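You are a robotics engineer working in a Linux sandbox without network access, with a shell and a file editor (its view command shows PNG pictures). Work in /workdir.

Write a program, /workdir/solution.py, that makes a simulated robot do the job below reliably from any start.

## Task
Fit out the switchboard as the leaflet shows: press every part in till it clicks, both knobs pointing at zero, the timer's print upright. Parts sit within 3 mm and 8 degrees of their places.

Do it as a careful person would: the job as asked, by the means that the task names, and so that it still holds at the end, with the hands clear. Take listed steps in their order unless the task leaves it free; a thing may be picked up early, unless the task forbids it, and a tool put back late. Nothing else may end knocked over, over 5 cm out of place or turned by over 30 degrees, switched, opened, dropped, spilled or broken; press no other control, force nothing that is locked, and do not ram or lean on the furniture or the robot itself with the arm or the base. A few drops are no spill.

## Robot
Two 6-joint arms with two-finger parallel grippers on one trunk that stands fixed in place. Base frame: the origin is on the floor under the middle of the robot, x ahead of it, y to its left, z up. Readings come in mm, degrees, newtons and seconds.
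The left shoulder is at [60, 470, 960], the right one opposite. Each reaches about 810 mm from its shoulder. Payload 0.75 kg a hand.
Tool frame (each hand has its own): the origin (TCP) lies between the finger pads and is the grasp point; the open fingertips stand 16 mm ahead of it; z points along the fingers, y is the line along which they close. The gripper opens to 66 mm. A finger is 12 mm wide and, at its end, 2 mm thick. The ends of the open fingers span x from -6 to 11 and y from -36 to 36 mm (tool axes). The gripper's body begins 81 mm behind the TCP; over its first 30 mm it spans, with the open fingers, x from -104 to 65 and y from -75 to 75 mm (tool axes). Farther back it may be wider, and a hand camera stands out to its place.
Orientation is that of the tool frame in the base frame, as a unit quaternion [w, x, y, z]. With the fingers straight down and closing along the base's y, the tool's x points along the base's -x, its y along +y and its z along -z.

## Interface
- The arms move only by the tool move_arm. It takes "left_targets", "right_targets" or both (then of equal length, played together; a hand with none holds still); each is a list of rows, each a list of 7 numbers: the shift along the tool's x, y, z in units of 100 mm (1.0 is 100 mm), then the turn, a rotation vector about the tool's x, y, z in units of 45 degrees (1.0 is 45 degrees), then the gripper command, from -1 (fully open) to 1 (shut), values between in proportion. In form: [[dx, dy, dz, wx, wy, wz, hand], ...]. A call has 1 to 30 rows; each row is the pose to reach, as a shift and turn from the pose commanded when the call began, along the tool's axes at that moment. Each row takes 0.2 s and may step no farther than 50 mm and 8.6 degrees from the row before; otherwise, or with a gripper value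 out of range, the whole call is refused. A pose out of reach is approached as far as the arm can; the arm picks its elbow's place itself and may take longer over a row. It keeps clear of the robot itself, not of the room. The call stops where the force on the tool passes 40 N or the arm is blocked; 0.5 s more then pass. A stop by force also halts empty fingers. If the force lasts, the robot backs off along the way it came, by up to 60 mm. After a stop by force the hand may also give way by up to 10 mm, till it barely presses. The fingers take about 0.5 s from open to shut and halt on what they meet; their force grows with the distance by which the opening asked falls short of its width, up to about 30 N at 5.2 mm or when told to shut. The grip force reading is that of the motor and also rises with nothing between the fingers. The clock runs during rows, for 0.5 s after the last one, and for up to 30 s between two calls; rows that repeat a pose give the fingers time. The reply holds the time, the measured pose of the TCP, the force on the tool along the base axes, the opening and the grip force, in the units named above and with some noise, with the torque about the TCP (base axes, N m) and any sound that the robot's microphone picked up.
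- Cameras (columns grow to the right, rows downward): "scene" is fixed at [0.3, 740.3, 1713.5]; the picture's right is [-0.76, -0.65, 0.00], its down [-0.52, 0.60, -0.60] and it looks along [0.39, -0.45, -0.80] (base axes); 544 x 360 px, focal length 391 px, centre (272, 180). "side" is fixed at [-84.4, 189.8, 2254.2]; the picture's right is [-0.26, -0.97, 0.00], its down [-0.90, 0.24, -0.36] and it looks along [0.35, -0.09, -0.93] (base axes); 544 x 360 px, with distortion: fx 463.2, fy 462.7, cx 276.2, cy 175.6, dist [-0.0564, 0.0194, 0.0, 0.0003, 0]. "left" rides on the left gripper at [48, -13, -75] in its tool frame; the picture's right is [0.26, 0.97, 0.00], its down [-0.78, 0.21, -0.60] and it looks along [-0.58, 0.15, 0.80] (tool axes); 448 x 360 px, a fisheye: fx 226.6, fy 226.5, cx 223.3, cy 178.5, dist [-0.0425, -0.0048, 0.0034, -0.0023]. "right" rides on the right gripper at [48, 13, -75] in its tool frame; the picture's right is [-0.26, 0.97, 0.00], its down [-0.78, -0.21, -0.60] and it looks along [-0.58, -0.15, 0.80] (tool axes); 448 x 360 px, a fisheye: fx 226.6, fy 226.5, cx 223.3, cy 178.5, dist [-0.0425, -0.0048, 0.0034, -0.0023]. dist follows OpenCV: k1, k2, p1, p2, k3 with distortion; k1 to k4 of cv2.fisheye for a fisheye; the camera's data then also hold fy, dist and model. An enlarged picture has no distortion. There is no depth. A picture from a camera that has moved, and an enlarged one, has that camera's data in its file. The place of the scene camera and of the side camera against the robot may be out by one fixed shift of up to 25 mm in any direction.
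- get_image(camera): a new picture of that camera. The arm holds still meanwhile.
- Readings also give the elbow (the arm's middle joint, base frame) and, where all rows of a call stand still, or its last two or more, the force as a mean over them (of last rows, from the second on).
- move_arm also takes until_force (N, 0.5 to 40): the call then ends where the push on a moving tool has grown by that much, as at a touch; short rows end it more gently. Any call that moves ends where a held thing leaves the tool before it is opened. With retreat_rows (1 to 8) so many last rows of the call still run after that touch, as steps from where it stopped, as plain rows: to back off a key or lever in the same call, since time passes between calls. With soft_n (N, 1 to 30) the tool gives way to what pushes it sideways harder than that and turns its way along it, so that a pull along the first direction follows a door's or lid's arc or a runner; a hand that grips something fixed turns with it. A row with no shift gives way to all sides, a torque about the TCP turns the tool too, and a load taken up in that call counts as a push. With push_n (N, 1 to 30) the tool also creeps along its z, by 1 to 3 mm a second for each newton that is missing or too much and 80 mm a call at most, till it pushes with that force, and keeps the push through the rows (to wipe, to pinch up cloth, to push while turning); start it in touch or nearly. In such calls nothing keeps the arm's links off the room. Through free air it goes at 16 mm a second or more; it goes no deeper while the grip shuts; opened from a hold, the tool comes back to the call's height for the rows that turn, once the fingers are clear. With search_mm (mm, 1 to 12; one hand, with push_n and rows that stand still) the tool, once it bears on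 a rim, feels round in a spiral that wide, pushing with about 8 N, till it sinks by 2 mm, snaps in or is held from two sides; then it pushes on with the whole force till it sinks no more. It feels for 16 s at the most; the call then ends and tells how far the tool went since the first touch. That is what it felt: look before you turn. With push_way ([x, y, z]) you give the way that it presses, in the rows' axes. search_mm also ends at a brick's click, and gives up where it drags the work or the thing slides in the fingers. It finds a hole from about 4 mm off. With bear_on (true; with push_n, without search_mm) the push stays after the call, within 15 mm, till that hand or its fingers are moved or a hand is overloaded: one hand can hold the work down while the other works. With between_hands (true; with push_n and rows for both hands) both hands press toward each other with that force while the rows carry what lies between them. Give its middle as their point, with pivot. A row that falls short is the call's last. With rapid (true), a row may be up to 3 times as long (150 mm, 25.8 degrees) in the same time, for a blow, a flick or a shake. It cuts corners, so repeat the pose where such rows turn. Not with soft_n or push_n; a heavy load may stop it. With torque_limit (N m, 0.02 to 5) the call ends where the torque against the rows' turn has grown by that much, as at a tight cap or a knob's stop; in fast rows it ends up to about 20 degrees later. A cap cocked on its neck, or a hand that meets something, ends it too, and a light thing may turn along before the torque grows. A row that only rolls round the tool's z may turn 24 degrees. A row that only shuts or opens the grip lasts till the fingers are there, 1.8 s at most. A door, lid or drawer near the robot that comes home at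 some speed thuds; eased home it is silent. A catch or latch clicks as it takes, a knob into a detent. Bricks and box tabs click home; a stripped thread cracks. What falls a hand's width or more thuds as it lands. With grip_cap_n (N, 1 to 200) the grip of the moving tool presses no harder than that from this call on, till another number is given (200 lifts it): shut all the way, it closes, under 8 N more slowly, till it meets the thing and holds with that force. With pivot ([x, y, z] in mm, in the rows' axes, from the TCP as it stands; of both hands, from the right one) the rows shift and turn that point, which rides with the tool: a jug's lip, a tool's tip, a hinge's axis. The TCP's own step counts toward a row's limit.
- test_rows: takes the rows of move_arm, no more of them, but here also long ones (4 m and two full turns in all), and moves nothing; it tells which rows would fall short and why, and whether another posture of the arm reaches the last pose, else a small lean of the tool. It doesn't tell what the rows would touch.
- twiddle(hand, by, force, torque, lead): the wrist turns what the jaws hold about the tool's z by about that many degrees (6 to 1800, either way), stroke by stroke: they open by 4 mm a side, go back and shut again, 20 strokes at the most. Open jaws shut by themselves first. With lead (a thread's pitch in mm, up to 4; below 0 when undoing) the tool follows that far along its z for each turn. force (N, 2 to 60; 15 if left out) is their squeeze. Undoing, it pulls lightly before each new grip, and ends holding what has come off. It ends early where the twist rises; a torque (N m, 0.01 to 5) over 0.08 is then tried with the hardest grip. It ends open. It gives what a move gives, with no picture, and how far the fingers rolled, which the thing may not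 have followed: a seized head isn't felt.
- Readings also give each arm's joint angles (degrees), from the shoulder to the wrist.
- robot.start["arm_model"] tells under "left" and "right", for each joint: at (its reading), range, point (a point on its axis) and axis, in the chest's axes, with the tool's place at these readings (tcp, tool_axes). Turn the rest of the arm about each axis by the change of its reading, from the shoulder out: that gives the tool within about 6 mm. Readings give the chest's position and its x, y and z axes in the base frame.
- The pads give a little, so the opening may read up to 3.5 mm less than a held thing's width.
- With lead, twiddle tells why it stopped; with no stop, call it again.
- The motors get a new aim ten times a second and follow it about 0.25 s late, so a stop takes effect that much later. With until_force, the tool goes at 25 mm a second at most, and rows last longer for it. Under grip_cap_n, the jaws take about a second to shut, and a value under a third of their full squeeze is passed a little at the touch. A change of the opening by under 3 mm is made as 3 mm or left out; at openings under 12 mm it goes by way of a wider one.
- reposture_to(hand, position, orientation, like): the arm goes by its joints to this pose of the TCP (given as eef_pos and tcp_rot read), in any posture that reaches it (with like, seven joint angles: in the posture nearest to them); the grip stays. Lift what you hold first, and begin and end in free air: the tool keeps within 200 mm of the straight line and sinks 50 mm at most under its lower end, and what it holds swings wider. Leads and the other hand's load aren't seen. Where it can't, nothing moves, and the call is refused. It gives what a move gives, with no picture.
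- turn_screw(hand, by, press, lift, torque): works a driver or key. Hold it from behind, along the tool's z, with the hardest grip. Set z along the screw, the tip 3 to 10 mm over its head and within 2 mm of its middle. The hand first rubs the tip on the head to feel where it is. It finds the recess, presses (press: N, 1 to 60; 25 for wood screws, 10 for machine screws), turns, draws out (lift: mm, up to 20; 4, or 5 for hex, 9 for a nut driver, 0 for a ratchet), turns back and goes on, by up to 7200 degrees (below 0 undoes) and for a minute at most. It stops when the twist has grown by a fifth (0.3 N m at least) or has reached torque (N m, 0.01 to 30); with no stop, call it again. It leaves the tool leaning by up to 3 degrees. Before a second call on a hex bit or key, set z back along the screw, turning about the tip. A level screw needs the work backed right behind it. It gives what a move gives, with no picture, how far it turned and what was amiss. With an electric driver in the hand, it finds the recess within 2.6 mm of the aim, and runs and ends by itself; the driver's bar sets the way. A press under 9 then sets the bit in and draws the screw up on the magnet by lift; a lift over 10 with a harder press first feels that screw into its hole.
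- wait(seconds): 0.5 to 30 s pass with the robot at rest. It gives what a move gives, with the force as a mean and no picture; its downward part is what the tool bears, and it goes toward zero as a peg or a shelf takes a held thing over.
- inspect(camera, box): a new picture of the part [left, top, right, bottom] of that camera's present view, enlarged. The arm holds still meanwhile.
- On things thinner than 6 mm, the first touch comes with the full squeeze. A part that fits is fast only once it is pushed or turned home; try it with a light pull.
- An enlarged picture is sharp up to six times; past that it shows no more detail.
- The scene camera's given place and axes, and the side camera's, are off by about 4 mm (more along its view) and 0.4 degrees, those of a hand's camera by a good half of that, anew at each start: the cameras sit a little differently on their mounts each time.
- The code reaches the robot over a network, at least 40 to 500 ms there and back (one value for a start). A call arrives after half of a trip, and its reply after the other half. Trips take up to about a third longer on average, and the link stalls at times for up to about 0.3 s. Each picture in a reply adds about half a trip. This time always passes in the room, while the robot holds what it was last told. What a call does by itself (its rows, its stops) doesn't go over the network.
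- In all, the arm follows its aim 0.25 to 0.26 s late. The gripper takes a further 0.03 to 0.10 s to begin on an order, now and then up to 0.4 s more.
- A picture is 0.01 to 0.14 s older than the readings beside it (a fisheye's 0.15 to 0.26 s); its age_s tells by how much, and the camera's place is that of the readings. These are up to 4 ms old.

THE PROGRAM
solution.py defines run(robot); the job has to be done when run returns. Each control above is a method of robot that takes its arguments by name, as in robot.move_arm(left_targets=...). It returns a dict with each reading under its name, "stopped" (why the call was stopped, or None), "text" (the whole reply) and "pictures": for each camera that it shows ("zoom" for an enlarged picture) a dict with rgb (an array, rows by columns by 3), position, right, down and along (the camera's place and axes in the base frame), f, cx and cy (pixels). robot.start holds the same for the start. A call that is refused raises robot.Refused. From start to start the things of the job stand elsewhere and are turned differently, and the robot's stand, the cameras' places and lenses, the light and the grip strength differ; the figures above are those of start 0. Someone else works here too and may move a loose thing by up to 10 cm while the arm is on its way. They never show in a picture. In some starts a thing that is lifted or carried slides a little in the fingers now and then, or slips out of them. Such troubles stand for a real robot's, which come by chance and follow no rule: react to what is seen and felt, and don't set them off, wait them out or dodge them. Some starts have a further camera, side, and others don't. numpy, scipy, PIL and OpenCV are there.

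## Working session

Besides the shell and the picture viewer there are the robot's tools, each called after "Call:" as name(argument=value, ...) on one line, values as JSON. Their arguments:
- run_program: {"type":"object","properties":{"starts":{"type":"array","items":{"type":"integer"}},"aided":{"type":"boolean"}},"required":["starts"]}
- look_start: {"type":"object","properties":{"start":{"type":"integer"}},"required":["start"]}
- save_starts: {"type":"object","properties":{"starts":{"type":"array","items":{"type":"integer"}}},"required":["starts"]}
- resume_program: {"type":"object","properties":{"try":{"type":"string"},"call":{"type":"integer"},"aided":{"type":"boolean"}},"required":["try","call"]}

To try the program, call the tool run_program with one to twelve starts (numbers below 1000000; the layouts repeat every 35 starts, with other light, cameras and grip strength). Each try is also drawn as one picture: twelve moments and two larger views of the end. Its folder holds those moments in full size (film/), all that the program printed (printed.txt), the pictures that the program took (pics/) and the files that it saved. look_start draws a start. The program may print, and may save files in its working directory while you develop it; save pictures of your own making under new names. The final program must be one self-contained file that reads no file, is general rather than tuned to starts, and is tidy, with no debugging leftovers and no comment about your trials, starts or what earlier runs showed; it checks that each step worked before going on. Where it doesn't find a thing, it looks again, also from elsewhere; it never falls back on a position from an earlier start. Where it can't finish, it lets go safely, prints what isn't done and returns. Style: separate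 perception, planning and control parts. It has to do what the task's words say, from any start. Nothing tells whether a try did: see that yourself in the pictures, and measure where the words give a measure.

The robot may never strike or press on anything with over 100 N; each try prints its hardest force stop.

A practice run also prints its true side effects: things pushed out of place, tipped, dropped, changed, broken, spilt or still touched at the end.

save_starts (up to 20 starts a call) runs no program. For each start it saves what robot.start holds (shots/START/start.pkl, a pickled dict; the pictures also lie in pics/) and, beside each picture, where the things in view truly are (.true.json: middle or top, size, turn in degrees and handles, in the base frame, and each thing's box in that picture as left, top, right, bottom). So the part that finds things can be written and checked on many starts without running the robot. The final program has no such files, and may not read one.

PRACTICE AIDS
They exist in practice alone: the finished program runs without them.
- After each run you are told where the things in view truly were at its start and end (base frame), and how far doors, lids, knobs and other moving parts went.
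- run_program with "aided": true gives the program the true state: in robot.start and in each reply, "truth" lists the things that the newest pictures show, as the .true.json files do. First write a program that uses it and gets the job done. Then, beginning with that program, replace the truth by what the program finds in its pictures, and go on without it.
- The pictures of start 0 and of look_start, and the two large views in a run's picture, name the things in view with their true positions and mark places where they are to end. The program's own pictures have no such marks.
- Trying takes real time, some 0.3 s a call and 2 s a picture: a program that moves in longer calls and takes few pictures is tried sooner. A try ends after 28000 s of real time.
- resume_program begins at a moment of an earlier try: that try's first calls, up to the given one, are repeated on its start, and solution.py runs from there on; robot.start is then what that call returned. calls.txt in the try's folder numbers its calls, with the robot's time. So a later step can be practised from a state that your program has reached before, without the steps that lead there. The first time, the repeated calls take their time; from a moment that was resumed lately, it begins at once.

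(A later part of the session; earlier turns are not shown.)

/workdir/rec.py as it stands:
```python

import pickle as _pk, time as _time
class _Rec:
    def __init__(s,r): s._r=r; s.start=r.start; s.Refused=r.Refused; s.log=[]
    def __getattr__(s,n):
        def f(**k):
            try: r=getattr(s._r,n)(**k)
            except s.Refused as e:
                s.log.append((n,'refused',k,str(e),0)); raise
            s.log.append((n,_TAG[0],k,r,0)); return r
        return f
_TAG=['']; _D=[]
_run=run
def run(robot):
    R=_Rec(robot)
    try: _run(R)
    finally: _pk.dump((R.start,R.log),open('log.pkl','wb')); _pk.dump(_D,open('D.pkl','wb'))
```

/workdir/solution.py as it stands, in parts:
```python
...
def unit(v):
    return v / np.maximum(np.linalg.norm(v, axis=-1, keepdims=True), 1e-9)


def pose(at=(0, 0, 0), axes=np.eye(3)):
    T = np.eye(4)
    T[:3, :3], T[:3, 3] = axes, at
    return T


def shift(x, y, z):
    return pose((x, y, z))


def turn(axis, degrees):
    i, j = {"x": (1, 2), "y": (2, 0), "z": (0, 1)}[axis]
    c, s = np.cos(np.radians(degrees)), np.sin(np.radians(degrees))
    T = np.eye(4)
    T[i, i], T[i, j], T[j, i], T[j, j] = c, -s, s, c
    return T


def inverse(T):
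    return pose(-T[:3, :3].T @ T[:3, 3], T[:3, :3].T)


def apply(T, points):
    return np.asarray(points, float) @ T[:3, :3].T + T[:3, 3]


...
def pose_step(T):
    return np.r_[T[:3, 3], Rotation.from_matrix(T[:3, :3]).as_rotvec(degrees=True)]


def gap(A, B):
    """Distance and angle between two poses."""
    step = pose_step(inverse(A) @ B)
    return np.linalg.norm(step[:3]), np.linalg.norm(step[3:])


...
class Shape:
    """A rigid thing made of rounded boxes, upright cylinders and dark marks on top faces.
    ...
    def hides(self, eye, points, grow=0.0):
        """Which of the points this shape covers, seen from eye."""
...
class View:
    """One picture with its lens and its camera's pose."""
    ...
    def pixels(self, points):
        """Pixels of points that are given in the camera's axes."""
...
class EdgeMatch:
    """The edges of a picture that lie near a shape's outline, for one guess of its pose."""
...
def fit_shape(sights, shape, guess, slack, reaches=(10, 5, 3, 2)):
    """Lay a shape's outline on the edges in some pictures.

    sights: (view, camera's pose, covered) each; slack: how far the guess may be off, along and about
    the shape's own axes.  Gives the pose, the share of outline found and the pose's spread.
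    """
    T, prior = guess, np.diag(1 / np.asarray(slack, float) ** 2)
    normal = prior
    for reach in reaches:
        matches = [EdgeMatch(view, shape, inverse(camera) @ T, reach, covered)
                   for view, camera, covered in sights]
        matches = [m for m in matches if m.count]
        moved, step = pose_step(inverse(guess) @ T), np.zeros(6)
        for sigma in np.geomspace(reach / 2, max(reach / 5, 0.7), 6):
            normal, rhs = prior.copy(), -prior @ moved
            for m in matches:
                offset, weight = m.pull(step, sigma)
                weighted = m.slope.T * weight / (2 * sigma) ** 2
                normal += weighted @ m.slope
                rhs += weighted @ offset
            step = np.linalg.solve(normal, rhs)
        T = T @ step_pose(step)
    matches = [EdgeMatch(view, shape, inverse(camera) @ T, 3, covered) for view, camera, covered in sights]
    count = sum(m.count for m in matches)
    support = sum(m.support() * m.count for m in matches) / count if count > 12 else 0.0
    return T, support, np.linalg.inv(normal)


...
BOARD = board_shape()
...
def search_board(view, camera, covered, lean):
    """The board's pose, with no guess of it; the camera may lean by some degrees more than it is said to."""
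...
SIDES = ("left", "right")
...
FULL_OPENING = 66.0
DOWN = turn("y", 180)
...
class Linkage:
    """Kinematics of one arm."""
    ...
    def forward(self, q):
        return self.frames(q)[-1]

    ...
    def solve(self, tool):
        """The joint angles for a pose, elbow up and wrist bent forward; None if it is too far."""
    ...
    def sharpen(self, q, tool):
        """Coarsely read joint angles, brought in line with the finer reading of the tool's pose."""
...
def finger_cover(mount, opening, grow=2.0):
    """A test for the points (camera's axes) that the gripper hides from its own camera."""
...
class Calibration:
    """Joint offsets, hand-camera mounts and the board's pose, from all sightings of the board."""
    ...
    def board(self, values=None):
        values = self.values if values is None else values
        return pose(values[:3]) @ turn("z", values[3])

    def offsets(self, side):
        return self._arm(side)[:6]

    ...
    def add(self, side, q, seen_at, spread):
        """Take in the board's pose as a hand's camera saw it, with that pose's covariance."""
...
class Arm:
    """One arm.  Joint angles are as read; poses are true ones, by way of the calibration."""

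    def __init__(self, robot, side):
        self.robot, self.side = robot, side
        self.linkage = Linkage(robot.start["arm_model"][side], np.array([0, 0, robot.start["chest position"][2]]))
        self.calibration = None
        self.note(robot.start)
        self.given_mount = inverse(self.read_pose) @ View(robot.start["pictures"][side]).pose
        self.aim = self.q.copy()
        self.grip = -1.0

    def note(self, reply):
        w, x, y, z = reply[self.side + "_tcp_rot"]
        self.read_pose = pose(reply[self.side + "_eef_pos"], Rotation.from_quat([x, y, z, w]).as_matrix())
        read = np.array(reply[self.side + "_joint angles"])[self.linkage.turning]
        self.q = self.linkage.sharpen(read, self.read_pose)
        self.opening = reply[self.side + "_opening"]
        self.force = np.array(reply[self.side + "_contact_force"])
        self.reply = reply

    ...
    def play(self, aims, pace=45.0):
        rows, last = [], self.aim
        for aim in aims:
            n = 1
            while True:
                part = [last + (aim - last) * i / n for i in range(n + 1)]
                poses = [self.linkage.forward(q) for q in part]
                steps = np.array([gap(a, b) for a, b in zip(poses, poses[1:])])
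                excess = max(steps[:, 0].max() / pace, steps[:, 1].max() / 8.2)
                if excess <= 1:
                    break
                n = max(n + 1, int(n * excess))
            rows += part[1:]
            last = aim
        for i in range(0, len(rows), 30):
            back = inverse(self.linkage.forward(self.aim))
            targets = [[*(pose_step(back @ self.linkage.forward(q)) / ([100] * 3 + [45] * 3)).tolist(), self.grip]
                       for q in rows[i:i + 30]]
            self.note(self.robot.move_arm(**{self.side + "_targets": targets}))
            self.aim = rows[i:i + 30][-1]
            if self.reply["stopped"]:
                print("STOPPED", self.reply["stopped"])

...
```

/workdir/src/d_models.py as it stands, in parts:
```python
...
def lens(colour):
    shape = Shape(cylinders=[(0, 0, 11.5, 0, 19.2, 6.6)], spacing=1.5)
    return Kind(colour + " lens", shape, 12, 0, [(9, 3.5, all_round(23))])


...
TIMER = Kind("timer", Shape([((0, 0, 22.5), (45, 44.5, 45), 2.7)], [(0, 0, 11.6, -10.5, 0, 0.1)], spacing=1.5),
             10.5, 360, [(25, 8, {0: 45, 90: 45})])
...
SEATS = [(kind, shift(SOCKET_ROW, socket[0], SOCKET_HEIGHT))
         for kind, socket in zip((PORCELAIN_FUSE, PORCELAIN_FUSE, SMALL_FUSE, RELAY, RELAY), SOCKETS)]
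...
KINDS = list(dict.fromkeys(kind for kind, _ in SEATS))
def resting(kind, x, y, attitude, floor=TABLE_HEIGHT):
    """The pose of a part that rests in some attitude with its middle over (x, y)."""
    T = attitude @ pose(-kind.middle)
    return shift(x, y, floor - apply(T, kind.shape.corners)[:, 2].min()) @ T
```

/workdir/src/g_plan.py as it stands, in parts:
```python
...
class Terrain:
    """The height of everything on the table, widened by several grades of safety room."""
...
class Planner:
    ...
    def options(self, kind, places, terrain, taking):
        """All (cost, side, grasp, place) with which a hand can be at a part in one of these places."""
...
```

View /workdir/v/a.png

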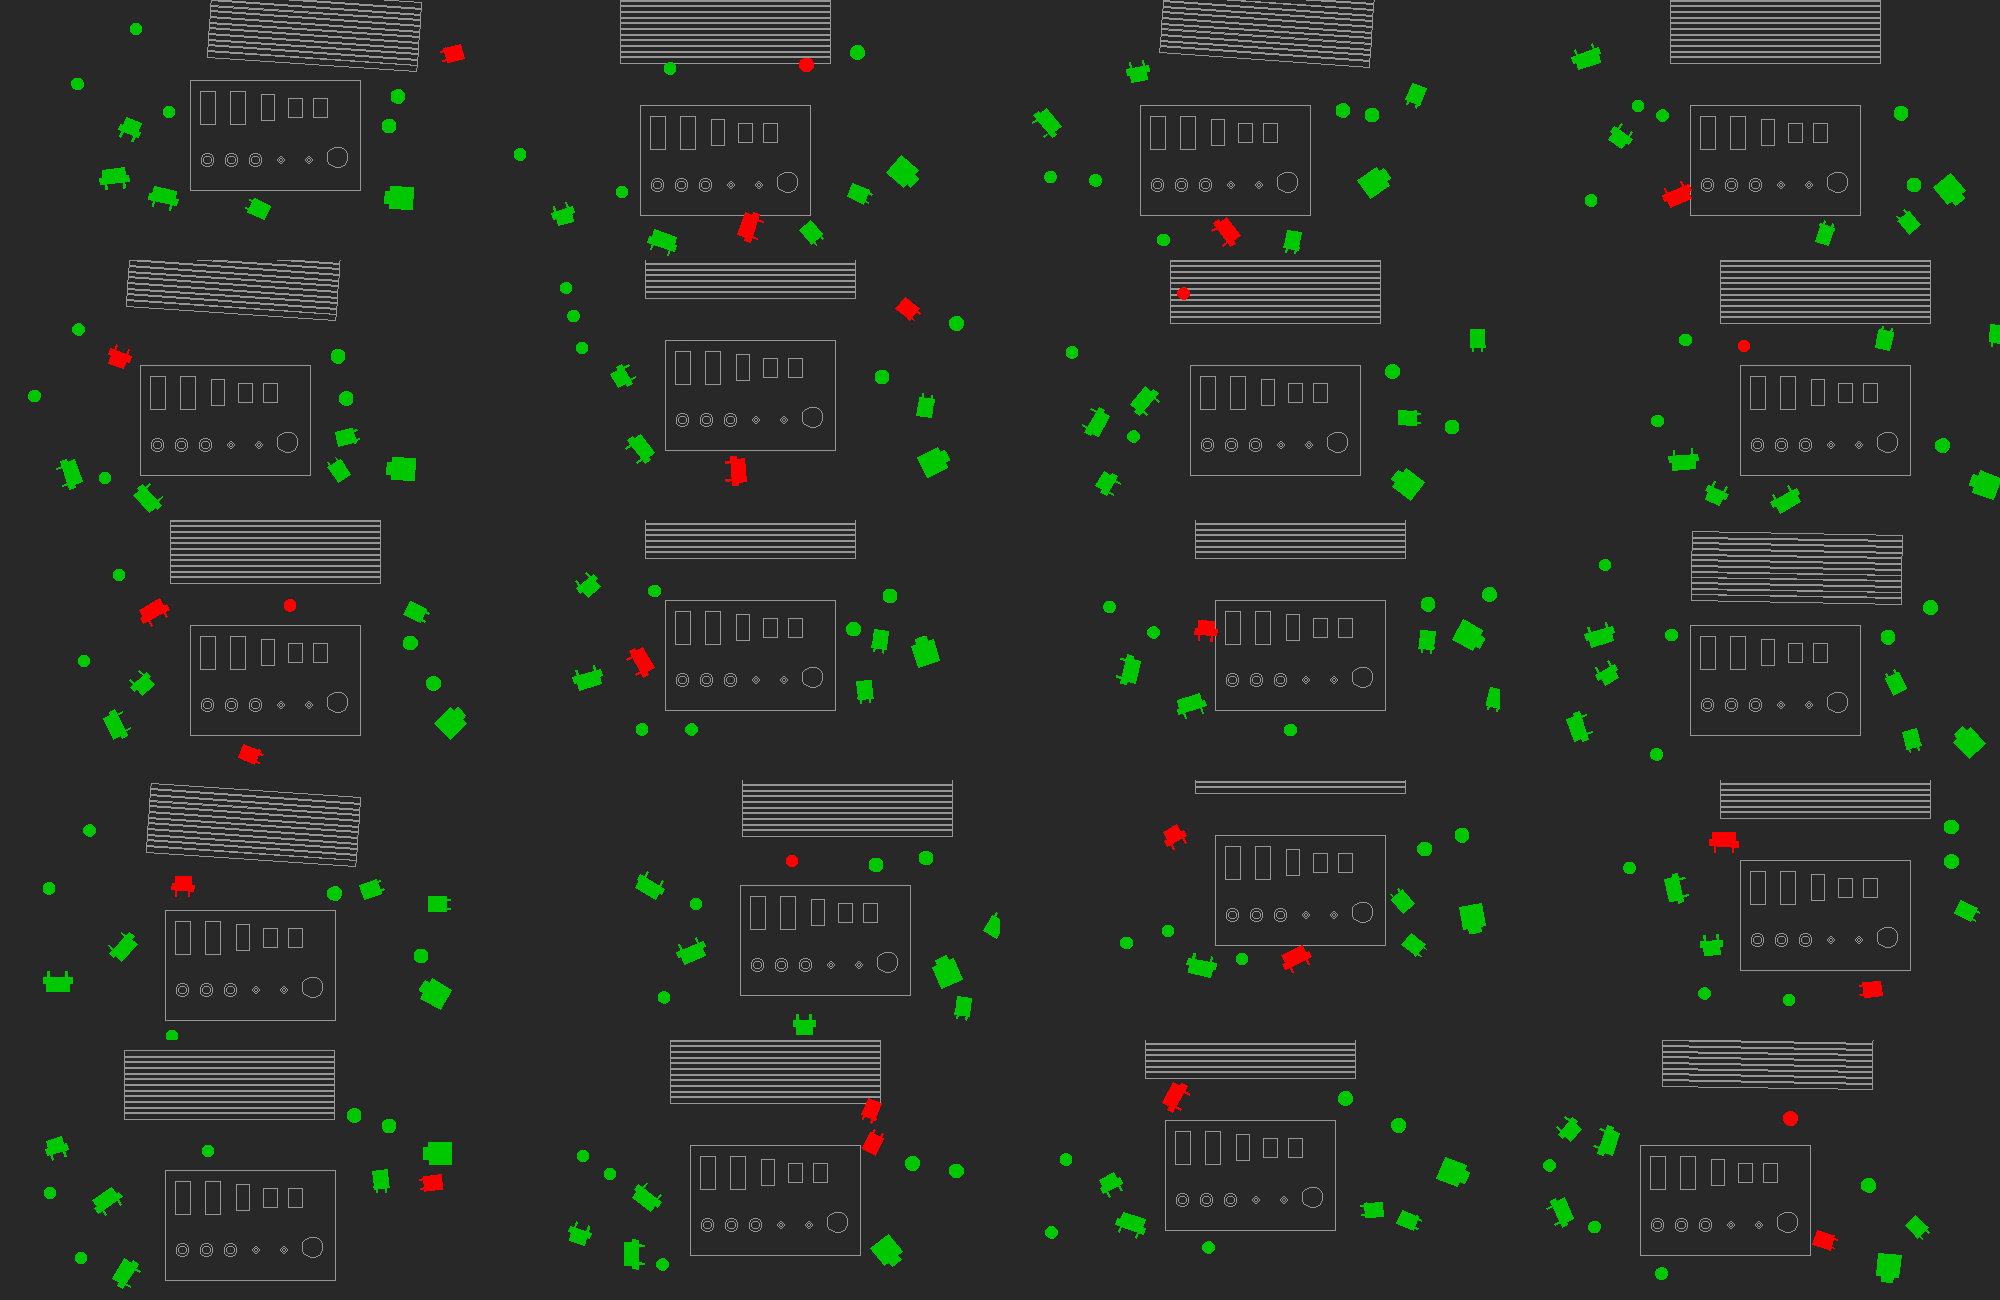

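```bash
cd /workdir && cat > src/h_arm.py <<'EOF'


# ======================================================================================
# Control of one arm.
# ======================================================================================

class Arm:
    """One arm.  Joint angles are as read; poses are true ones, by way of the calibration.

    The joints are soft and stick, so the arm keeps book of its aim, the angles last commanded,
    and allows for how far each joint lags behind that.
    """

    BACK_OFF = np.array([1.0, 3.6, 1.5, 1.3, 1.3, 1.3])

    def __init__(self, robot, side):
        self.robot, self.side = robot, side
        self.linkage = Linkage(robot.start["arm_model"][side], np.array([0, 0, robot.start["chest position"][2]]))
        self.calibration = None
        self.note(robot.start)
        self.given_mount = inverse(self.read_pose) @ View(robot.start["pictures"][side]).pose
        self.aim = self.q.copy()
        self.grip = -1.0

    def note(self, reply):
        w, x, y, z = reply[self.side + "_tcp_rot"]
        self.read_pose = pose(reply[self.side + "_eef_pos"], Rotation.from_quat([x, y, z, w]).as_matrix())
        read = np.array(reply[self.side + "_joint angles"])[self.linkage.turning]
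        self.q = self.linkage.sharpen(read, self.read_pose)
        self.opening = reply[self.side + "_opening"]
        self.force = np.array(reply[self.side + "_contact_force"])
        self.reply = reply

    def tool_at(self, q):
        return self.linkage.forward(q + self.calibration.offsets(self.side))

    @property
    def tool(self):
        return self.tool_at(self.q)

    def joints_for(self, tool):
        return self.linkage.solve(tool) - self.calibration.offsets(self.side)

    def jacobian(self, point=None):
        return self.linkage.jacobian(self.q + self.calibration.offsets(self.side), point)

    @staticmethod
    def lag(q, way):
        """Where the joints come to rest against their aim, after moving that way."""
        sag = np.array([0, 0.72 + 0.02 * q[1], 0.3, 0, 0.03, 0])
        friction = np.array([0.16, 0.82 + 0.008 * q[1], 0.3, 0.2, 0.15, 0.12])
        return sag - friction * way

    def reset(self, q):
        tool = self.linkage.forward(q)
        x, y, z, w = Rotation.from_matrix(tool[:3, :3]).as_quat()
        self.note(self.robot.reposture_to(hand=self.side, position=tool[:3, 3].tolist(), orientation=[w, x, y, z],
                                          like=np.insert(q, 2, 0).tolist()))
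        self.aim = np.array(q)

    def send(self, aims, **options):
        """One row for each aim.  Tells whether all of them were played."""
        for i in range(0, len(aims), 30):
            back = inverse(self.linkage.forward(self.aim))
            rows = [[*(pose_step(back @ self.linkage.forward(q)) / np.repeat([100, 45], 3)).tolist(), self.grip]
                    for q in aims[i:i + 30]]
            self.note(self.robot.move_arm(**{self.side + "_targets": rows}, **options))
            self.aim = np.array(aims[i:i + 30][-1])
            if self.reply["stopped"]:
                print("STOPPED", self.reply["stopped"])
                return False
        return True

    def rows(self, aims, pace=45.0):
        """The aims, with as many between them as it takes to keep each step within the pace."""
        rows, last = [], self.aim
        for aim in aims:
            n = 1
            while True:
                part = np.linspace(last, aim, n + 1)
                poses = [self.linkage.forward(q) for q in part]
                steps = np.array([gap(a, b) for a, b in zip(poses, poses[1:])])
                excess = max(steps[:, 0].max() / pace, steps[:, 1].max() / min(8.2, pace / 3))
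                if excess <= 1:
                    break
                n = max(n + 1, int(n * excess))
            rows += list(part[1:])
            last = aim
        return rows

    def play(self, aims, pace=45.0, **options):
        return self.send(self.rows(aims, pace), **options)

    def way_down(self, tool):
        """The way that each joint turns as the tool comes straight down to a pose."""
        return np.where(self.joints_for(tool) > self.joints_for(shift(0, 0, 5) @ tool), 1, -1)

    def land(self, aim, way):
        """Back off from an aim, and creep up to it so that each joint comes from a known side."""
        back = way * self.BACK_OFF
        creep = way * np.minimum(self.BACK_OFF, 1.0)
        return self.play([aim - back] * 2 + [aim - creep * share for share in (1, 0.62, 0.3, 0.15, 0, 0)])

    def set_opening(self, opening, **options):
        self.grip = float(np.clip(1 - 2 * opening / FULL_OPENING, -1, 1))
        return self.send([self.aim] * 2, **options)

    def look(self, box=None):
        if box is None:
            view = View(self.robot.get_image(camera=self.side)["pictures"][self.side])
        else:
            view = View(self.robot.inspect(camera=self.side, box=[int(b) for b in box])["pictures"]["zoom"])
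        self.q = self.linkage.sharpen(self.q, view.pose @ inverse(self.given_mount))
        mount = self.calibration.mount(self.side)
        return view, self.tool @ mount, finger_cover(mount, self.opening)
EOF
cat > exp_lib.py <<'EOF'

def kind_of(n): return [k for k in KINDS if k.name in n.replace('lamp ','')][0]
def true_pose(t):
    k=kind_of(t['name'])
    if t['tilt']>45: A=turn('z',t['yaw']+(90 if k is TIMER else 270))@turn('x',-90)
    else: A=turn('z',t['yaw']+90)
    return k,resting(k,*t['centre'][:2],A)
def leaflet_things(T):
    return [(Shape([((0,0,z+12.5),(2,420,25),.1) for z in range(0,297,25)]),T)]
def draw(view,shape,seen_at,im=None,s=1,covered=None,col=None):
    if im is None: im=cv2.resize((255*(view.rgb/255)**.7).astype(np.uint8),None,fx=s,fy=s,interpolation=cv2.INTER_CUBIC)
    m=EdgeMatch(view,shape,seen_at,3,covered)
    if m.count:
        near=(m.strength*np.exp(-.5*m.offset**2)).max(1)
        for uv,n in zip(m.uv,near):
            cv2.circle(im,tuple(np.round(((uv+.5)*s-.5)*16).astype(int)),12,col or ((0,255,0) if n>.4 else (255,0,0)),-1,cv2.LINE_AA,4)
    return im
_N=[0]
def save(name,sight,*things):
    im=None
    for sh,T in things: im=draw(sight[0],sh,inverse(sight[1])@T,im,covered=sight[2])
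    _N[0]+=1; cv2.imwrite('d%03d_%s.png'%(_N[0],name),(sight[0].rgb if im is None else im)[...,::-1])
def setup(robot):
    np.set_printoptions(precision=2,suppress=True,linewidth=200)
    arms={s:Arm(robot,s) for s in SIDES}; rng=np.random.default_rng(0)
    a=arms['right']; v=View(robot.start['pictures']['right'])
    T,su,sp=search_board(v,v.pose,finger_cover(a.given_mount,66),4)
    cal=Calibration({s:arms[s].linkage for s in SIDES},{s:arms[s].given_mount for s in SIDES},T)
    for a in arms.values(): a.calibration=cal
    cal.add('right',arms['right'].q,inverse(v.pose)@T,sp)
    park={s:arms[s].linkage.solve(shift(250,g*650,1020)@turn('z',g*40)@DOWN) for s,g in (('left',1),('right',-1))}
    for s in SIDES: arms[s].reset(park[s]); arms[s].park=park[s]; arms[s].lens=View(robot.start['pictures'][s])
    for s,g in (('left',1),('right',-1)):
        a=arms[s]; B=cal.board(); first=s=='left'; n=0
        while n<7:
            tl=B@shift(rng.uniform(-90,0),g*rng.uniform(30,170),rng.uniform(100,170))@turn('x',-g*rng.uniform(0,45))@turn('y',rng.uniform(-20,10))@turn('z',rng.uniform(-100,100))@DOWN
            q=a.joints_for(tl)
            if np.isnan(q).any() or q[2]<30 or abs(q[3])>90 or abs(q[5])>160 or q[4]<20: continue
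            cam=tl@cal.mount(s); d=apply(inverse(cam),B[:3,3]); 
            if d[1]>0.2*d[2] or unit(d)[2]<.75: continue
            n+=1; a.play([q,q]); sight=a.look()
            if first: T,su,sp=search_board(*sight,4); first=False
            else: T,su,sp=fit_shape([sight],BOARD,cal.board(),(8,8,8,2,2,2),(14,9,5,3,2))
            if su>.5: cal.add(s,a.q,inverse(sight[1])@T,sp)
        a.play([a.aim-[0,12,0,0,0,0],park[s]])
    return arms,cal
def zoom(a,point,radius):
    c=apply(inverse(a.tool@a.calibration.mount(a.side)),[point]); u=a.lens.pixels(c)[0]; w=226*radius/np.linalg.norm(c)
    return a.look([max(u[0]-w,0),max(u[1]-w,0),min(u[0]+w,448),min(u[1]+w,360)])
EOF
cat > exp2.py <<'EOF'
def say(a,tag):
    print(tag,'op %.1f gf %.1f'%(a.opening,a.reply[a.side+'_grip_force']),'F',a.force,[l for l in a.reply['text'].split('\n') if not l.startswith(('left','right','time','chest'))])
def run(robot):
    arms,cal=setup(robot); P=Planner(arms); truth=robot.start['truth']
    parts=[true_pose(x) for x in truth if 'leaf' not in x['name']]; done=[]
    B=cal.board(); L=shift(B[0,3]+290-96,B[1,3],740)@turn('y',27); last=None
    for kind,seat in SEATS:
        B=cal.board()
        p=[p for p in parts if p[0] is kind][0]; others=[x for x in parts if x is not p]
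        terr=Terrain([(BOARD,B)]+leaflet_things(L)+[(k.shape,T) for k,T in others+done])
        picks=P.options(kind,[p[1]],terr,True)
        puts=P.options(kind,[B@seat@turn('z',a) for a in range(0,360,kind.period or 15)],terr,False)
        best={}
        for c,side,g,goal in puts: best.setdefault((side,g),(c,goal))
        d=sorted([(c+best[side,g][0],side,g,best[side,g][1]) for c,side,g,_ in picks if (side,g) in best],key=lambda x:x[0])
        if not d: print('skip',kind.name); continue
        c,side,g,goal=d[0]; a=arms[side]; inboard=inverse(B)@goal; T=p[1]; parts=others
        print('=====',kind.name,side,'%.1f'%c,'tool z',g.tool[:3,2],'x',g.tool[:3,0])
        if last and last is not a: last.play([last.aim-[0,12,0,0,0,0],last.park])
        last=a
        a.grip=1-2*g.wide/66
        a.play([a.aim-[0,12,0,0,0,0],a.joints_for(shift(0,0,45)@T@g.tool)-[0,16,0,0,0,0]])
        tl=shift(0,0,45)@T@g.tool; way=a.way_down(tl); q=a.joints_for(tl); a.land(q-a.lag(q,way),way)
        s=zoom(a,apply(T,kind.middle),kind.radius+20)
        fits=[fit_shape([s],kind.shape,shift(*o,0)@T,(6,6,6,1,3,1) if not kind.round else (6,6,1.5,.5,.5,10),(36,24,14,8,5,3)) for o in [(0,0),(7,0),(-7,0),(0,7),(0,-7)]]
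        T2,su,sp=max(fits,key=lambda f:f[1]); print('see',round(su,2),pose_step(inverse(T)@T2),'z',T2[2,3]-T[2,3]); T=T2; save('see',s,(kind.shape,T))
        tl=shift(0,0,35)@T@g.tool; q=a.joints_for(tl); a.land(q-a.lag(q,way),way); bias=a.q-a.aim
        a.play([a.joints_for(shift(0,0,z)@T@g.tool)-bias for z in (28,21,14,8,4,2,0,0)])
        print('at pick',(a.tool-T@g.tool)[:3,3]); save('at',a.look(),(kind.shape,T))
        a.set_opening(0); say(a,'shut'); G=inverse(a.tool)@T
        a.play([a.joints_for(shift(0,0,z)@a.tool)-a.lag(q,-way) for z in (5,15,45,45)],20); say(a,'lifted')
        s=zoom(a,apply(a.tool@G,kind.middle),kind.radius+12)
        T2,su,sp=fit_shape([s],kind.shape,a.tool@G,(3,3,3,5,3,3),(24,14,8,5,3)); save('held',s,(kind.shape,T2))
        print('held',round(su,2),pose_step(inverse(a.tool@G)@T2),'tool',pose_step(inverse(g.tool)@inverse(T2)@a.tool),np.sqrt(np.diag(sp))); G=inverse(a.tool)@T2
        tl=shift(0,0,kind.plug+8)@goal@inverse(G); way=a.way_down(tl); q=a.joints_for(tl)
        a.play([a.aim-[0,12,0,0,0,0],a.joints_for(shift(0,0,30)@tl)-[0,9,0,0,0,0],a.joints_for(shift(0,0,30)@tl)],30); a.land(q-a.lag(q,way),way)
        def cover(s):
            H=inverse(s[1])@a.tool@G; eye=inverse(H)[:3,3]
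            return s[0],s[1],lambda X:s[2](X)|kind.shape.hides(eye,apply(inverse(H),X),2)
        f=a.look(); s=zoom(a,apply(a.tool@G,kind.middle-[0,0,8]),kind.radius+18)
        T2,su,sp=fit_shape([s],kind.shape,a.tool@G,(1,1,1,2,1,1),(8,5,3)); print('held2',round(su,2),pose_step(inverse(a.tool@G)@T2)); G=inverse(a.tool)@T2
        B2,su,sp=fit_shape([cover(f),cover(s)],BOARD,B,(3,3,3,1,1,1),(8,5,3,2)); print('board',round(su,2),pose_step(inverse(goal)@B2@inboard))
        save('hover',s,(kind.shape,T2),(BOARD,B2)); save('hoverf',f,(kind.shape,T2),(BOARD,B2))
        goal=B2@inboard; mouth=shift(0,0,kind.plug)@goal
        qm=a.joints_for(mouth@inverse(G)); q=qm-[0,.7,0,0,0,0]; bias=a.lag(q,way); lags=[]
        def miss():
            Tn=a.tool@G; tip=apply(Tn,[0,0,kind.bottom]); v=a.jacobian(tip)[:3,1]; e=tip-apply(mouth,[0,0,kind.bottom])
            return np.r_[(e-v*e[2]/v[2])[:2],e[2],pose_step(inverse(mouth)@Tn)[3:]]
        for k in range(8):
            a.land(q-bias,way); lags.append(a.q-a.aim); bias=np.mean(lags[-3:],0); m=miss(); print(' land',m,a.q-q)
            if np.hypot(*m[:2])<.4 and m[2]>1: break
        aim0=a.aim; q0=a.q
        for dq in (.5,1,1.5):
            a.play([aim0+[0,dq,0,0,0,0]]*2); print(' down',pose_step(inverse(goal)@a.tool@G),a.force)
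        aim0=a.aim; ax=(inverse(a.linkage.forward(a.aim))[:3,:3]@[0,0,-1]).tolist()
        a.send([a.aim]*15,push_n=15,push_way=ax); say(a,'push'); print(pose_step(inverse(goal)@a.tool@G))
        s=zoom(a,apply(a.tool@G,kind.middle-[0,0,8]),kind.radius+18); T2,su,sp=fit_shape([s],kind.shape,a.tool@G,(2,2,2,4,2,2),(14,8,5,3)); save('in',s,(kind.shape,T2),(BOARD,B2))
        print('seen in',round(su,2),pose_step(inverse(goal)@T2))
        a.send([a.aim]*15,push_n=28,push_way=ax); say(a,'push'); print(pose_step(inverse(goal)@a.tool@G))
        a.set_opening(g.loose); say(a,'open'); print(pose_step(inverse(goal)@a.tool@G))
        a.aim=a.q-a.lag(a.q,way); t0=a.tool
        a.play([a.joints_for(shift(0,0,z)@t0)-a.lag(q,-way) for z in (5,15,45,45)],20); print('up',pose_step(inverse(goal)@a.tool@G)); a.reset(a.q-a.lag(a.q,0))
        f=a.look(); s=zoom(a,apply(goal,kind.middle),kind.radius+18)
        B2,su,sp=fit_shape([f],BOARD,B2,(3,3,3,1,1,1),(8,5,3,2))
        T2,su,sp=fit_shape([s],kind.shape,B2@inboard,(2,2,4,2,2,2),(24,14,8,5,3)); save('end',s,(kind.shape,T2),(BOARD,B2)); print('end',round(su,2),pose_step(inverse(B2@inboard)@T2))
        done.append((kind,goal))
EOF
cat src/[a-h]_*.py exp_lib.py exp2.py rec.py > solution.py && python -c "import solution"
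```

```text
(no output)
```

Call:
run_program(starts=[27], aided=true)

```text
start 27: the program ran to its end; ended at 502 s after 284 calls; force stops 2, the hardest at 40 N; side effects: none; picture: runs/012_start27/film.png
truly, at the start (base frame, mm): porcelain fuse middle [439.0, 314.0, 752.0], turned -4.0 degrees; porcelain fuse middle [634.0, 300.0, 752.0], turned 101.0 degrees; small fuse middle [588.0, 201.0, 750.0], turned 137.0 degrees; relay middle [668.0, -132.0, 751.0], turned -10.0 degrees; relay middle [429.0, -395.0, 751.0], turned -30.0 degrees; timer middle [351.0, -254.0, 762.0], turned -174.0 degrees; red lamp lens middle [392.0, 209.0, 750.0], turned 55.0 degrees; yellow lamp lens middle [370.0, 406.0, 750.0], turned -104.0 degrees; green lamp lens middle [536.0, 339.0, 750.0], turned -154.0 degrees; heat knob middle [437.0, -315.0, 750.0], turned -119.0 degrees; heat knob middle [640.0, -375.0, 750.0], turned -9.0 degrees
truly, at the end (base frame, mm): porcelain fuse middle [553.0, 104.0, 800.0], turned -90.0 degrees; porcelain fuse middle [560.0, 68.0, 805.0], turned 90.0 degrees; small fuse middle [434.0, 115.0, 793.0], turned -135.0 degrees; relay middle [668.0, -132.0, 751.0], turned -10.0 degrees; relay middle [429.0, -395.0, 751.0], turned -30.0 degrees; timer middle [460.0, -130.0, 811.0], turned -91.0 degrees; red lamp lens middle [371.0, 223.0, 750.0], turned 65.0 degrees; yellow lamp lens middle [455.0, 82.0, 795.0], turned -1.0 degrees; green lamp lens middle [455.0, 34.0, 795.0], turned -120.0 degrees; heat knob middle [455.0, -17.0, 794.0], turned -103.0 degrees; heat knob middle [455.0, -73.0, 793.0], turned -86.0 degrees; switchboard leaflet middle [828.0, -50.0, 873.0], turned -89.0 degrees
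truly, parts that move: light switch rocker turns from -7 (shut) to 7 (open) degrees: 7 at the start, 7 to 7 on the way, 7 at the end
: 2, the hardest at 40 N']
held 0.7 [ 0.01 -0.39  0.27 -0.51 -2.28 -1.79] tool [ 1.48  0.38  0.23  0.7  -1.91 -1.57] [0.11 0.14 0.23 0.46 0.32 0.65]
held2 0.71 [ 0.04 -0.01  0.04  0.07 -0.03  0.08]
board 0.52 [ 0.41  0.85  1.01  0.15 -0.08  0.06]
 land [-1.39 -2.19  8.47  0.65  0.02  0.04] [-0.19 -0.55  0.78  0.47 -0.07 -0.34]
 land [ 0.38 -0.2   6.3   0.56 -0.57  0.15] [-0.01 -0.11  0.42 -0.1  -0.42 -0.08]
 land [-0.12 -0.07  8.05  0.8  -0.56  0.06] [-0.02 -0.34  0.54  0.05 -0.47 -0.03]
 down [-0.41 -1.8   9.92 -0.14  0.2  -0.13] [-11.3 -13.8   0.4]
 down [-0.43 -1.53  6.71 -0.02  0.1  -0.07] [5.3 6.  7.3]
 down [-0.57 -1.55  6.7  -0.03  0.22 -0.08] [ -9.6 -11.3   4.3]
push op 26.8 gf 33.2 F [-7.1 -6.7 17.3] ['stops so far: 2, the hardest at 40 N']
[ 0.49 -0.76  6.    0.09 -0.01  0.06]
seen in 0.72 [ 0.67 -0.87  6.6   0.75  1.42  0.31]
push op 26.0 gf 33.3 F [-7.4 -7.4 30.8] ['stops so far: 2, the hardest at 40 N']
[ 5.25  1.72 -7.99  0.85 -0.95  0.26]
open op 36.6 gf 2.2 F [-0.7  1.8 26.4] ['stops so far: 2, the hardest at 40 N']
[ 5.16  6.37 -7.74  1.54 -1.49  0.7 ]
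up [-1.4  -0.15  5.04 -0.22  0.67  0.33]
end 0.51 [-0.76  0.51 -3.34 -0.04 -1.28  0.01]
===== knob right 0.7 tool z [ 0.1  -0.18 -0.98] x [-0.49  0.85 -0.21]
see 0.62 [-5.47  3.24 -4.58  0.17  0.52 -2.31] z -4.579174317389288
at pick [-1.35 -1.54  0.59]
shut op 26.8 gf 32.9 F [-10.1  -0.5   6.8] ['stops so far: 2, the hardest at 40 N']
lifted op 26.8 gf 32.6 F [-2.9 -1.3 -5.2] ['stops so far: 2, the hardest at 40 N']
held 0.69 [ 1.47  0.14  1.56  1.98  0.78 -0.62] tool [ 2.04  0.34  0.59 -0.07 -1.93 -0.8 ] [0.13 0.18 0.18 0.52 0.48 1.14]
held2 0.75 [-0.06  0.19  0.14  0.77  0.26  0.22]
board 0.57 [ 1.02  1.34  1.11  0.43 -0.05  0.11]
 land [ 0.2  -0.21  7.45  0.76 -0.52  0.16] [-0.06 -0.3   0.42  0.06 -0.38 -0.15]
 down [ 0.52 -1.18 10.82 -0.06 -0.26 -0.31] [-6.8 -9.1  1.4]
 down [ 0.64 -2.06  9.14 -0.2  -0.07 -0.44] [2.  3.5 3.2]
 down [-0.17 -2.54  4.73 -0.31  0.26 -0.36] [-2.7 -2.5  2.8]
push op 26.8 gf 32.5 F [-2.5 -1.  17.7] ['stops so far: 2, the hardest at 40 N']
[ 0.9  -1.82 -2.75 -0.31  0.04 -0.12]
seen in 0.68 [ 1.43 -1.75 -2.58  0.71 -0.13  0.81]
push op 26.8 gf 33.2 F [-9.3 -7.2 29.7] ['heard: snap', 'stops so far: 2, the hardest at 40 N']
[ 0.7  -1.7  -6.71 -0.3  -0.24 -0.2 ]
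open op 37.4 gf 5.3 F [-4.7 -4.7 26.2] ['stops so far: 2, the hardest at 40 N']
[ 3.27  0.65 -6.68  0.22 -0.84  0.34]
up [-2.61  0.06 12.73 -0.26  0.79  0.16]
end 0.66 [ 1.05 -1.95 -3.59  1.73  0.43  0.01]
```

```bash
cd /workdir && cut -c1-170 runs/012_start27/printed.txt | sed "s/\['stops so far[^]]*\]//" | head -120
```

```text
===== porcelain fuse left 3.0 tool z [-0.    0.81 -0.59] x [-0.    0.59  0.81]
see 0.84 [ 5.63 -0.49 -2.98  0.02 -0.67 -0.3 ] z 0.4874642656452579
at pick [-3.39  1.95 -1.49]
shut op 56.8 gf 32.9 F [-11.4   3.9   4.5] []
lifted op 56.8 gf 32.9 F [10.8 -3.2 -5.8] []
held 0.88 [-1.99 -1.06  0.81  0.    0.33  0.23] tool [-1.67  0.06  4.35 -0.08 -0.78 -0.47] [0.13 0.08 0.18 0.27 0.38 0.21]
held2 0.75 [ 0.1   0.08 -0.03  0.17 -0.41 -0.04]
board 0.7 [-0.57 -0.77  0.08  0.2   0.02  0.04]
 land [ 0.55  0.49  5.01  0.1   0.72 -0.17] [-0.05  0.22 -0.08 -0.11  0.02 -0.22]
 land [-0.2   0.8   8.48 -0.09  0.53  0.18] [ 0.02 -0.26  0.03 -0.48 -0.07  0.67]
 land [-1.16  0.2   7.45  0.32  0.65 -0.02] [-0.   -0.22  0.43  0.2  -0.05 -0.27]
 land [-0.38  0.55  6.82  0.1   0.79 -0.31] [-0.03 -0.01  0.01 -0.22  0.15 -0.19]
 land [0.81 0.36 6.43 0.2  0.68 0.09] [-0.05  0.09 -0.06  0.   -0.07 -0.02]
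 land [-0.2   0.04  6.44  0.24  0.35  0.01] [-0.03  0.13 -0.12 -0.05  0.18  0.25]
 down [-3.55  0.92 18.06  0.42  1.05  0.09] [-0.1  0.4  1.7]
 down [-2.34  0.47 12.94  0.31  0.28  0.35] [-3.8  0.7  2.2]
 down [-2.17  0.26 12.14  0.28  0.1   0.35] [-4.2  2.7  4.9]
push op 56.8 gf 33.5 F [-13.4   6.4  17.2] []
[-3.33  4.33 10.98  1.73  0.21  0.59]
seen in 0.78 [-3.09  2.31 12.38 -7.42 -0.14  0.67]
push op 57.2 gf 32.5 F [-21.7   6.   30.4] []
[ -2.53  18.61 -13.36   3.52  -0.02   0.63]
open op 57.6 gf 20.4 F [-19.3   6.3  30.5] []
[ -2.7   18.64 -13.35   3.59  -0.09   0.59]
up [  7.51  13.41 -11.31   0.46  -0.23  -0.39]
end 0.52 [-1.62 -3.96  6.28 -0.42 -1.34 -0.36]
===== porcelain fuse left 2.4 tool z [-0.    0.71 -0.71] x [-0.    0.71  0.71]
see 0.9 [-2.22 -3.72 -4.61 -0.19 -0.14 -0.03] z 3.723823527345644
at pick [1.11 0.29 0.29]
shut op 45.2 gf 32.3 F [-10.1   0.4   4. ] []
lifted op 45.2 gf 33.0 F [13.7  0.9 -6.5] []
held 0.88 [ 1.85  0.69 -1.   -1.79  0.56  0.08] tool [-0.2  -0.02 -1.73 -0.83  1.63 -0.13] [0.52 0.13 0.74 0.74 1.4  0.46]
held2 0.86 [ 0.42  0.04 -0.12 -0.06  0.01 -0.09]
board 0.65 [ 0.12 -0.89 -0.71 -0.28 -0.17 -0.05]
 land [ 0.01  0.58  7.25  0.07  0.82 -0.29] [ 0.01  0.   -0.06 -0.32  0.12 -0.11]
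 land [ 0.14 -0.87  7.78  0.24  0.65  0.09] [ 0.11  0.05 -0.16 -0.14 -0.08  0.27]
 land [-0.4   0.2   5.79  0.25  0.51  0.03] [ 0.    0.02  0.31  0.09 -0.14 -0.15]
 land [-0.07 -0.15  8.01  0.39  0.74  0.31] [ 0.05 -0.29  0.54  0.21 -0.49 -0.12]
 down [ 0.52 -1.33 12.1   0.25  0.08  0.21] [-8.1  3.7  1.1]
 down [ 0.42 -1.23 11.99  0.25  0.02  0.36] [-4.2  3.   4.7]
 down [ 0.42 -1.23 11.99  0.25  0.02  0.36] [-11.4   6.3   7.8]
push op 45.2 gf 33.3 F [-13.4   8.3  15.9] []
[ 0.33  3.3   3.24  1.49 -0.32  0.42]
seen in 0.84 [ 1.33  1.07  4.22 -4.14  0.32  0.14]
STOPPED stopped in row 7 (left hand): the force on the tool passed its limit at 40 N (the readings are from after the stop); the commanded pose is now the measured one
push op 45.2 gf 32.8 F [-7.3  5.   1.6] ['stops so far: 1, the hardest at 40 N', 'stopped in row 7 (left hand): the force on the tool passed its limit at 40 N (the readin
[-0.34  5.13  0.93  2.19 -0.28  0.36]
open op 54.0 gf 0.2 F [-6.1  2.3 -0.1] 
[-0.21  4.48  0.53  1.86 -0.32  0.43]
up [-0.29  6.87 54.98  2.2   0.53  0.35]
end 0.65 [-0.08  0.62  2.83 -6.33 -0.77  0.22]
===== small fuse left 5.8 tool z [-0.    0.71 -0.71] x [-0.    0.71  0.71]
see 0.84 [-6.3  -2.14 -1.31  0.18  0.01  0.41] z 2.1361721048833715
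at pick [ 1.75  1.2  -0.07]
shut op 30.8 gf 32.5 F [-3.8  0.9  4.6] 
lifted op 30.8 gf 32.8 F [ 7.7 -4.1 -7.7] 
held 0.76 [-0.   -0.29 -0.16 -0.56  0.68 -0.6 ] tool [-0.46  2.13  0.46 -0.2   0.38 -1.01] [3.   0.14 0.97 0.76 2.12 0.65]
held2 0.73 [-0.    0.02 -0.06  0.02 -0.08  0.06]
board 0.7 [ 0.91 -0.5  -0.31  0.23 -0.15 -0.08]
 land [-0.18  1.39  7.1  -0.01  0.69 -0.21] [-0.02 -0.12  0.25 -0.36  0.09 -0.11]
 land [ 0.15 -0.23  9.6   0.49  0.78  0.01] [ 0.01 -0.17  0.12  0.07 -0.14 -0.13]
 down [-1.62  0.85 16.67  0.42  0.58  0.28] [ 3.1 -1.7  2. ]
 down [-0.19  0.5  11.86  0.33 -0.18  0.23] [-5.6  4.   4.8]
 down [-0.3   0.51 11.77  0.36 -0.36  0.24] [-13.7   9.3   6.1]
push op 30.8 gf 33.3 F [-11.7   9.3  16.6] 
[-4.15  4.25 11.28  1.85  0.16  0.56]
seen in 0.77 [-3.78  4.51 16.13  7.21  0.01  0.79]
push op 30.8 gf 32.7 F [-18.   14.8  30.4] 
[-12.96  11.51  10.15   4.47   1.26   1.85]
open op 40.0 gf 0.2 F [-13.8  10.1  29.3] 
[-14.96  12.2    9.92   4.71   1.82   2.  ]
up [-5.19  7.49  9.04  1.32  0.71  0.43]
end 0.39 [-1.32 -4.02  6.88 -1.14 -0.89 -1.18]
skip relay
skip relay
===== timer right 2.4 tool z [ 0.    0.81 -0.59] x [-0.   -0.59 -0.81]
see 0.7 [ 4.18 -1.12 -4.84  0.12 -0.2   0.24] z 1.11871542321569
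at pick [-2.03 -1.34 -0.63]
shut op 44.0 gf 32.8 F [-4.6 -3.   5.7] 
lifted op 44.0 gf 33.3 F [ 6.4  3.9 -5.8] 
held 0.75 [0.85 0.02 0.24 1.11 0.02 0.11] tool [ 1.13 -0.24  2.72  0.07  1.43  0.43] [0.17 0.2  0.18 0.62 0.36 0.71]
held2 0.8 [-0.11 -0.12 -0.06 -0.36  0.18  0.37]
board 0.8 [-1.27 -0.09 -0.17  0.14 -0.06  0.02]
 land [ 0.41 -1.57  0.52 -0.24 -0.64  0.31] [-0.09  0.46  0.18 -0.26 -0.17 -0.53]
 land [-0.33  0.03  7.68  0.51 -0.82 -0.05] [-0.02 -0.22  0.18  0.32  0.02 -0.31]
 down [ 0.99  0.18 14.37  0.19 -0.5  -0.16] [0.3 0.1 2.6]
 down [-0.09 -0.9   9.19 -0.07  0.19 -0.27] [0.2 0.7 2.7]
 down [-0.33 -0.32  7.37  0.1   0.34 -0.54] [-2.6  0.7  4. ]
push op 44.0 gf 33.1 F [-10.1  -6.4  15.6] 
[ 0.27  0.93  1.    0.95  0.42 -0.56]
seen in 0.6 [0.12 0.5  1.64 1.4  0.66 0.34]
STOPPED stopped in row 5 (right hand): the force on the tool passed its limit at 40 N (the readings are from after the stop); the commanded pose is now the measured one
push op 44.0 gf 32.8 F [-5.  -2.2  3.8] ['heard: snap', 'stops so far: 2, the hardest at 40 N', 'stopped in row 5 (right hand): the force on the tool passed its limit at 
[ 0.04  0.81 -0.13  1.6   0.15 -0.05]
open op 53.2 gf 0.1 F [ 0.4 -0.9  1. ] 
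[-0.05  0.79 -0.04  1.62  0.33 -0.05]
up [ 1.7   3.35 51.59  1.44 -0.67  0.25]
end 0.71 [-0.35  0.19 -0.25  1.57 -0.58 -0.95]
===== red lens left 0.1 tool z [-0.  0. -1.] x [ 1. -0. -0.]
see 0.76 [-0.09  5.89  0.23 -0.08  0.24 -0.01] z 0.23150667577704098
STOPPED stopped in row 8 (left hand): the held thing left the tool; the commanded pose is now the measured one
at pick [1.29 1.62 0.94]
shut op 37.2 gf 28.9 F [ 3.6 -1.9  2.3] 
lifted op 36.0 gf 32.3 F [-0.8  0.1 -6. ] 
held 0.32 [-4.65  0.37 -2.85 -0.17  0.17  0.  ] tool [ 3.59  1.99 -3.88  0.13  0.12 -0.22] [0.25 0.1  0.5  0.79 2.2  3.  ]
held2 0.33 [ 0.08  0.17 -0.79 -0.44  0.04 -0.  ]
board 0.58 [-0.72  0.4   0.44  0.04 -0.71  0.13]
 land [ 2.46 -1.53 14.49 -1.92  0.1   0.22] [-0.35 -0.52 -0.69  0.75  0.1  -0.44]
 land [-0.42  0.04  8.77 -0.78 -0.55 -0.24] [ 0.15 -0.3   0.08 -0.31  0.02  0.02]
 land [-1.12  0.15  4.32 -0.11 -0.25 -0.24] [ 0.16  0.27 -0.07 -0.22  0.33 -0.01]
 land [ 0.25  0.93  5.5  -0.69 -0.22  0.1 ] [-0.1  -0.09  0.36  0.   -0.29 -0.  ]
 land [ 1.28 -0.36  5.99 -0.72 -0.33 -0.02] [-0.03  0.17 -0.25 -0.1  -0.01 -0.01]
 land [ 0.45 -0.78  8.68 -0.85 -0.41  0.34] [ 0.08 -0.08 -0.32 -0.14  0.17  0.46]
 land [-0.63 -0.61  8.13 -0.84  0.17 -0.13] [-0.08 -0.1  -0.18  0.46  0.23 -0.41]
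 land [ 0.01 -0.1   5.91 -0.67 -0.11 -0.02] [-0.04  0.04  0.01  0.11 -0.02 -0.11]
 down [ 0.5   0.05 13.84 -0.25  0.14  0.1 ] [-1.3  0.1  2.2]
 down [-0.09  1.81  8.37  0.25  0.25  0.1 ] [-4.9  4.1  0.6]
 down [-0.41  3.5   3.72  0.78  0.46  0.11] [-5.1  3.7  1.3]
push op 30.8 gf 32.3 F [-6.6  5.2 16.8] 
[ 0.69 -0.34  0.64 -0.1   0.21  0.13]
```

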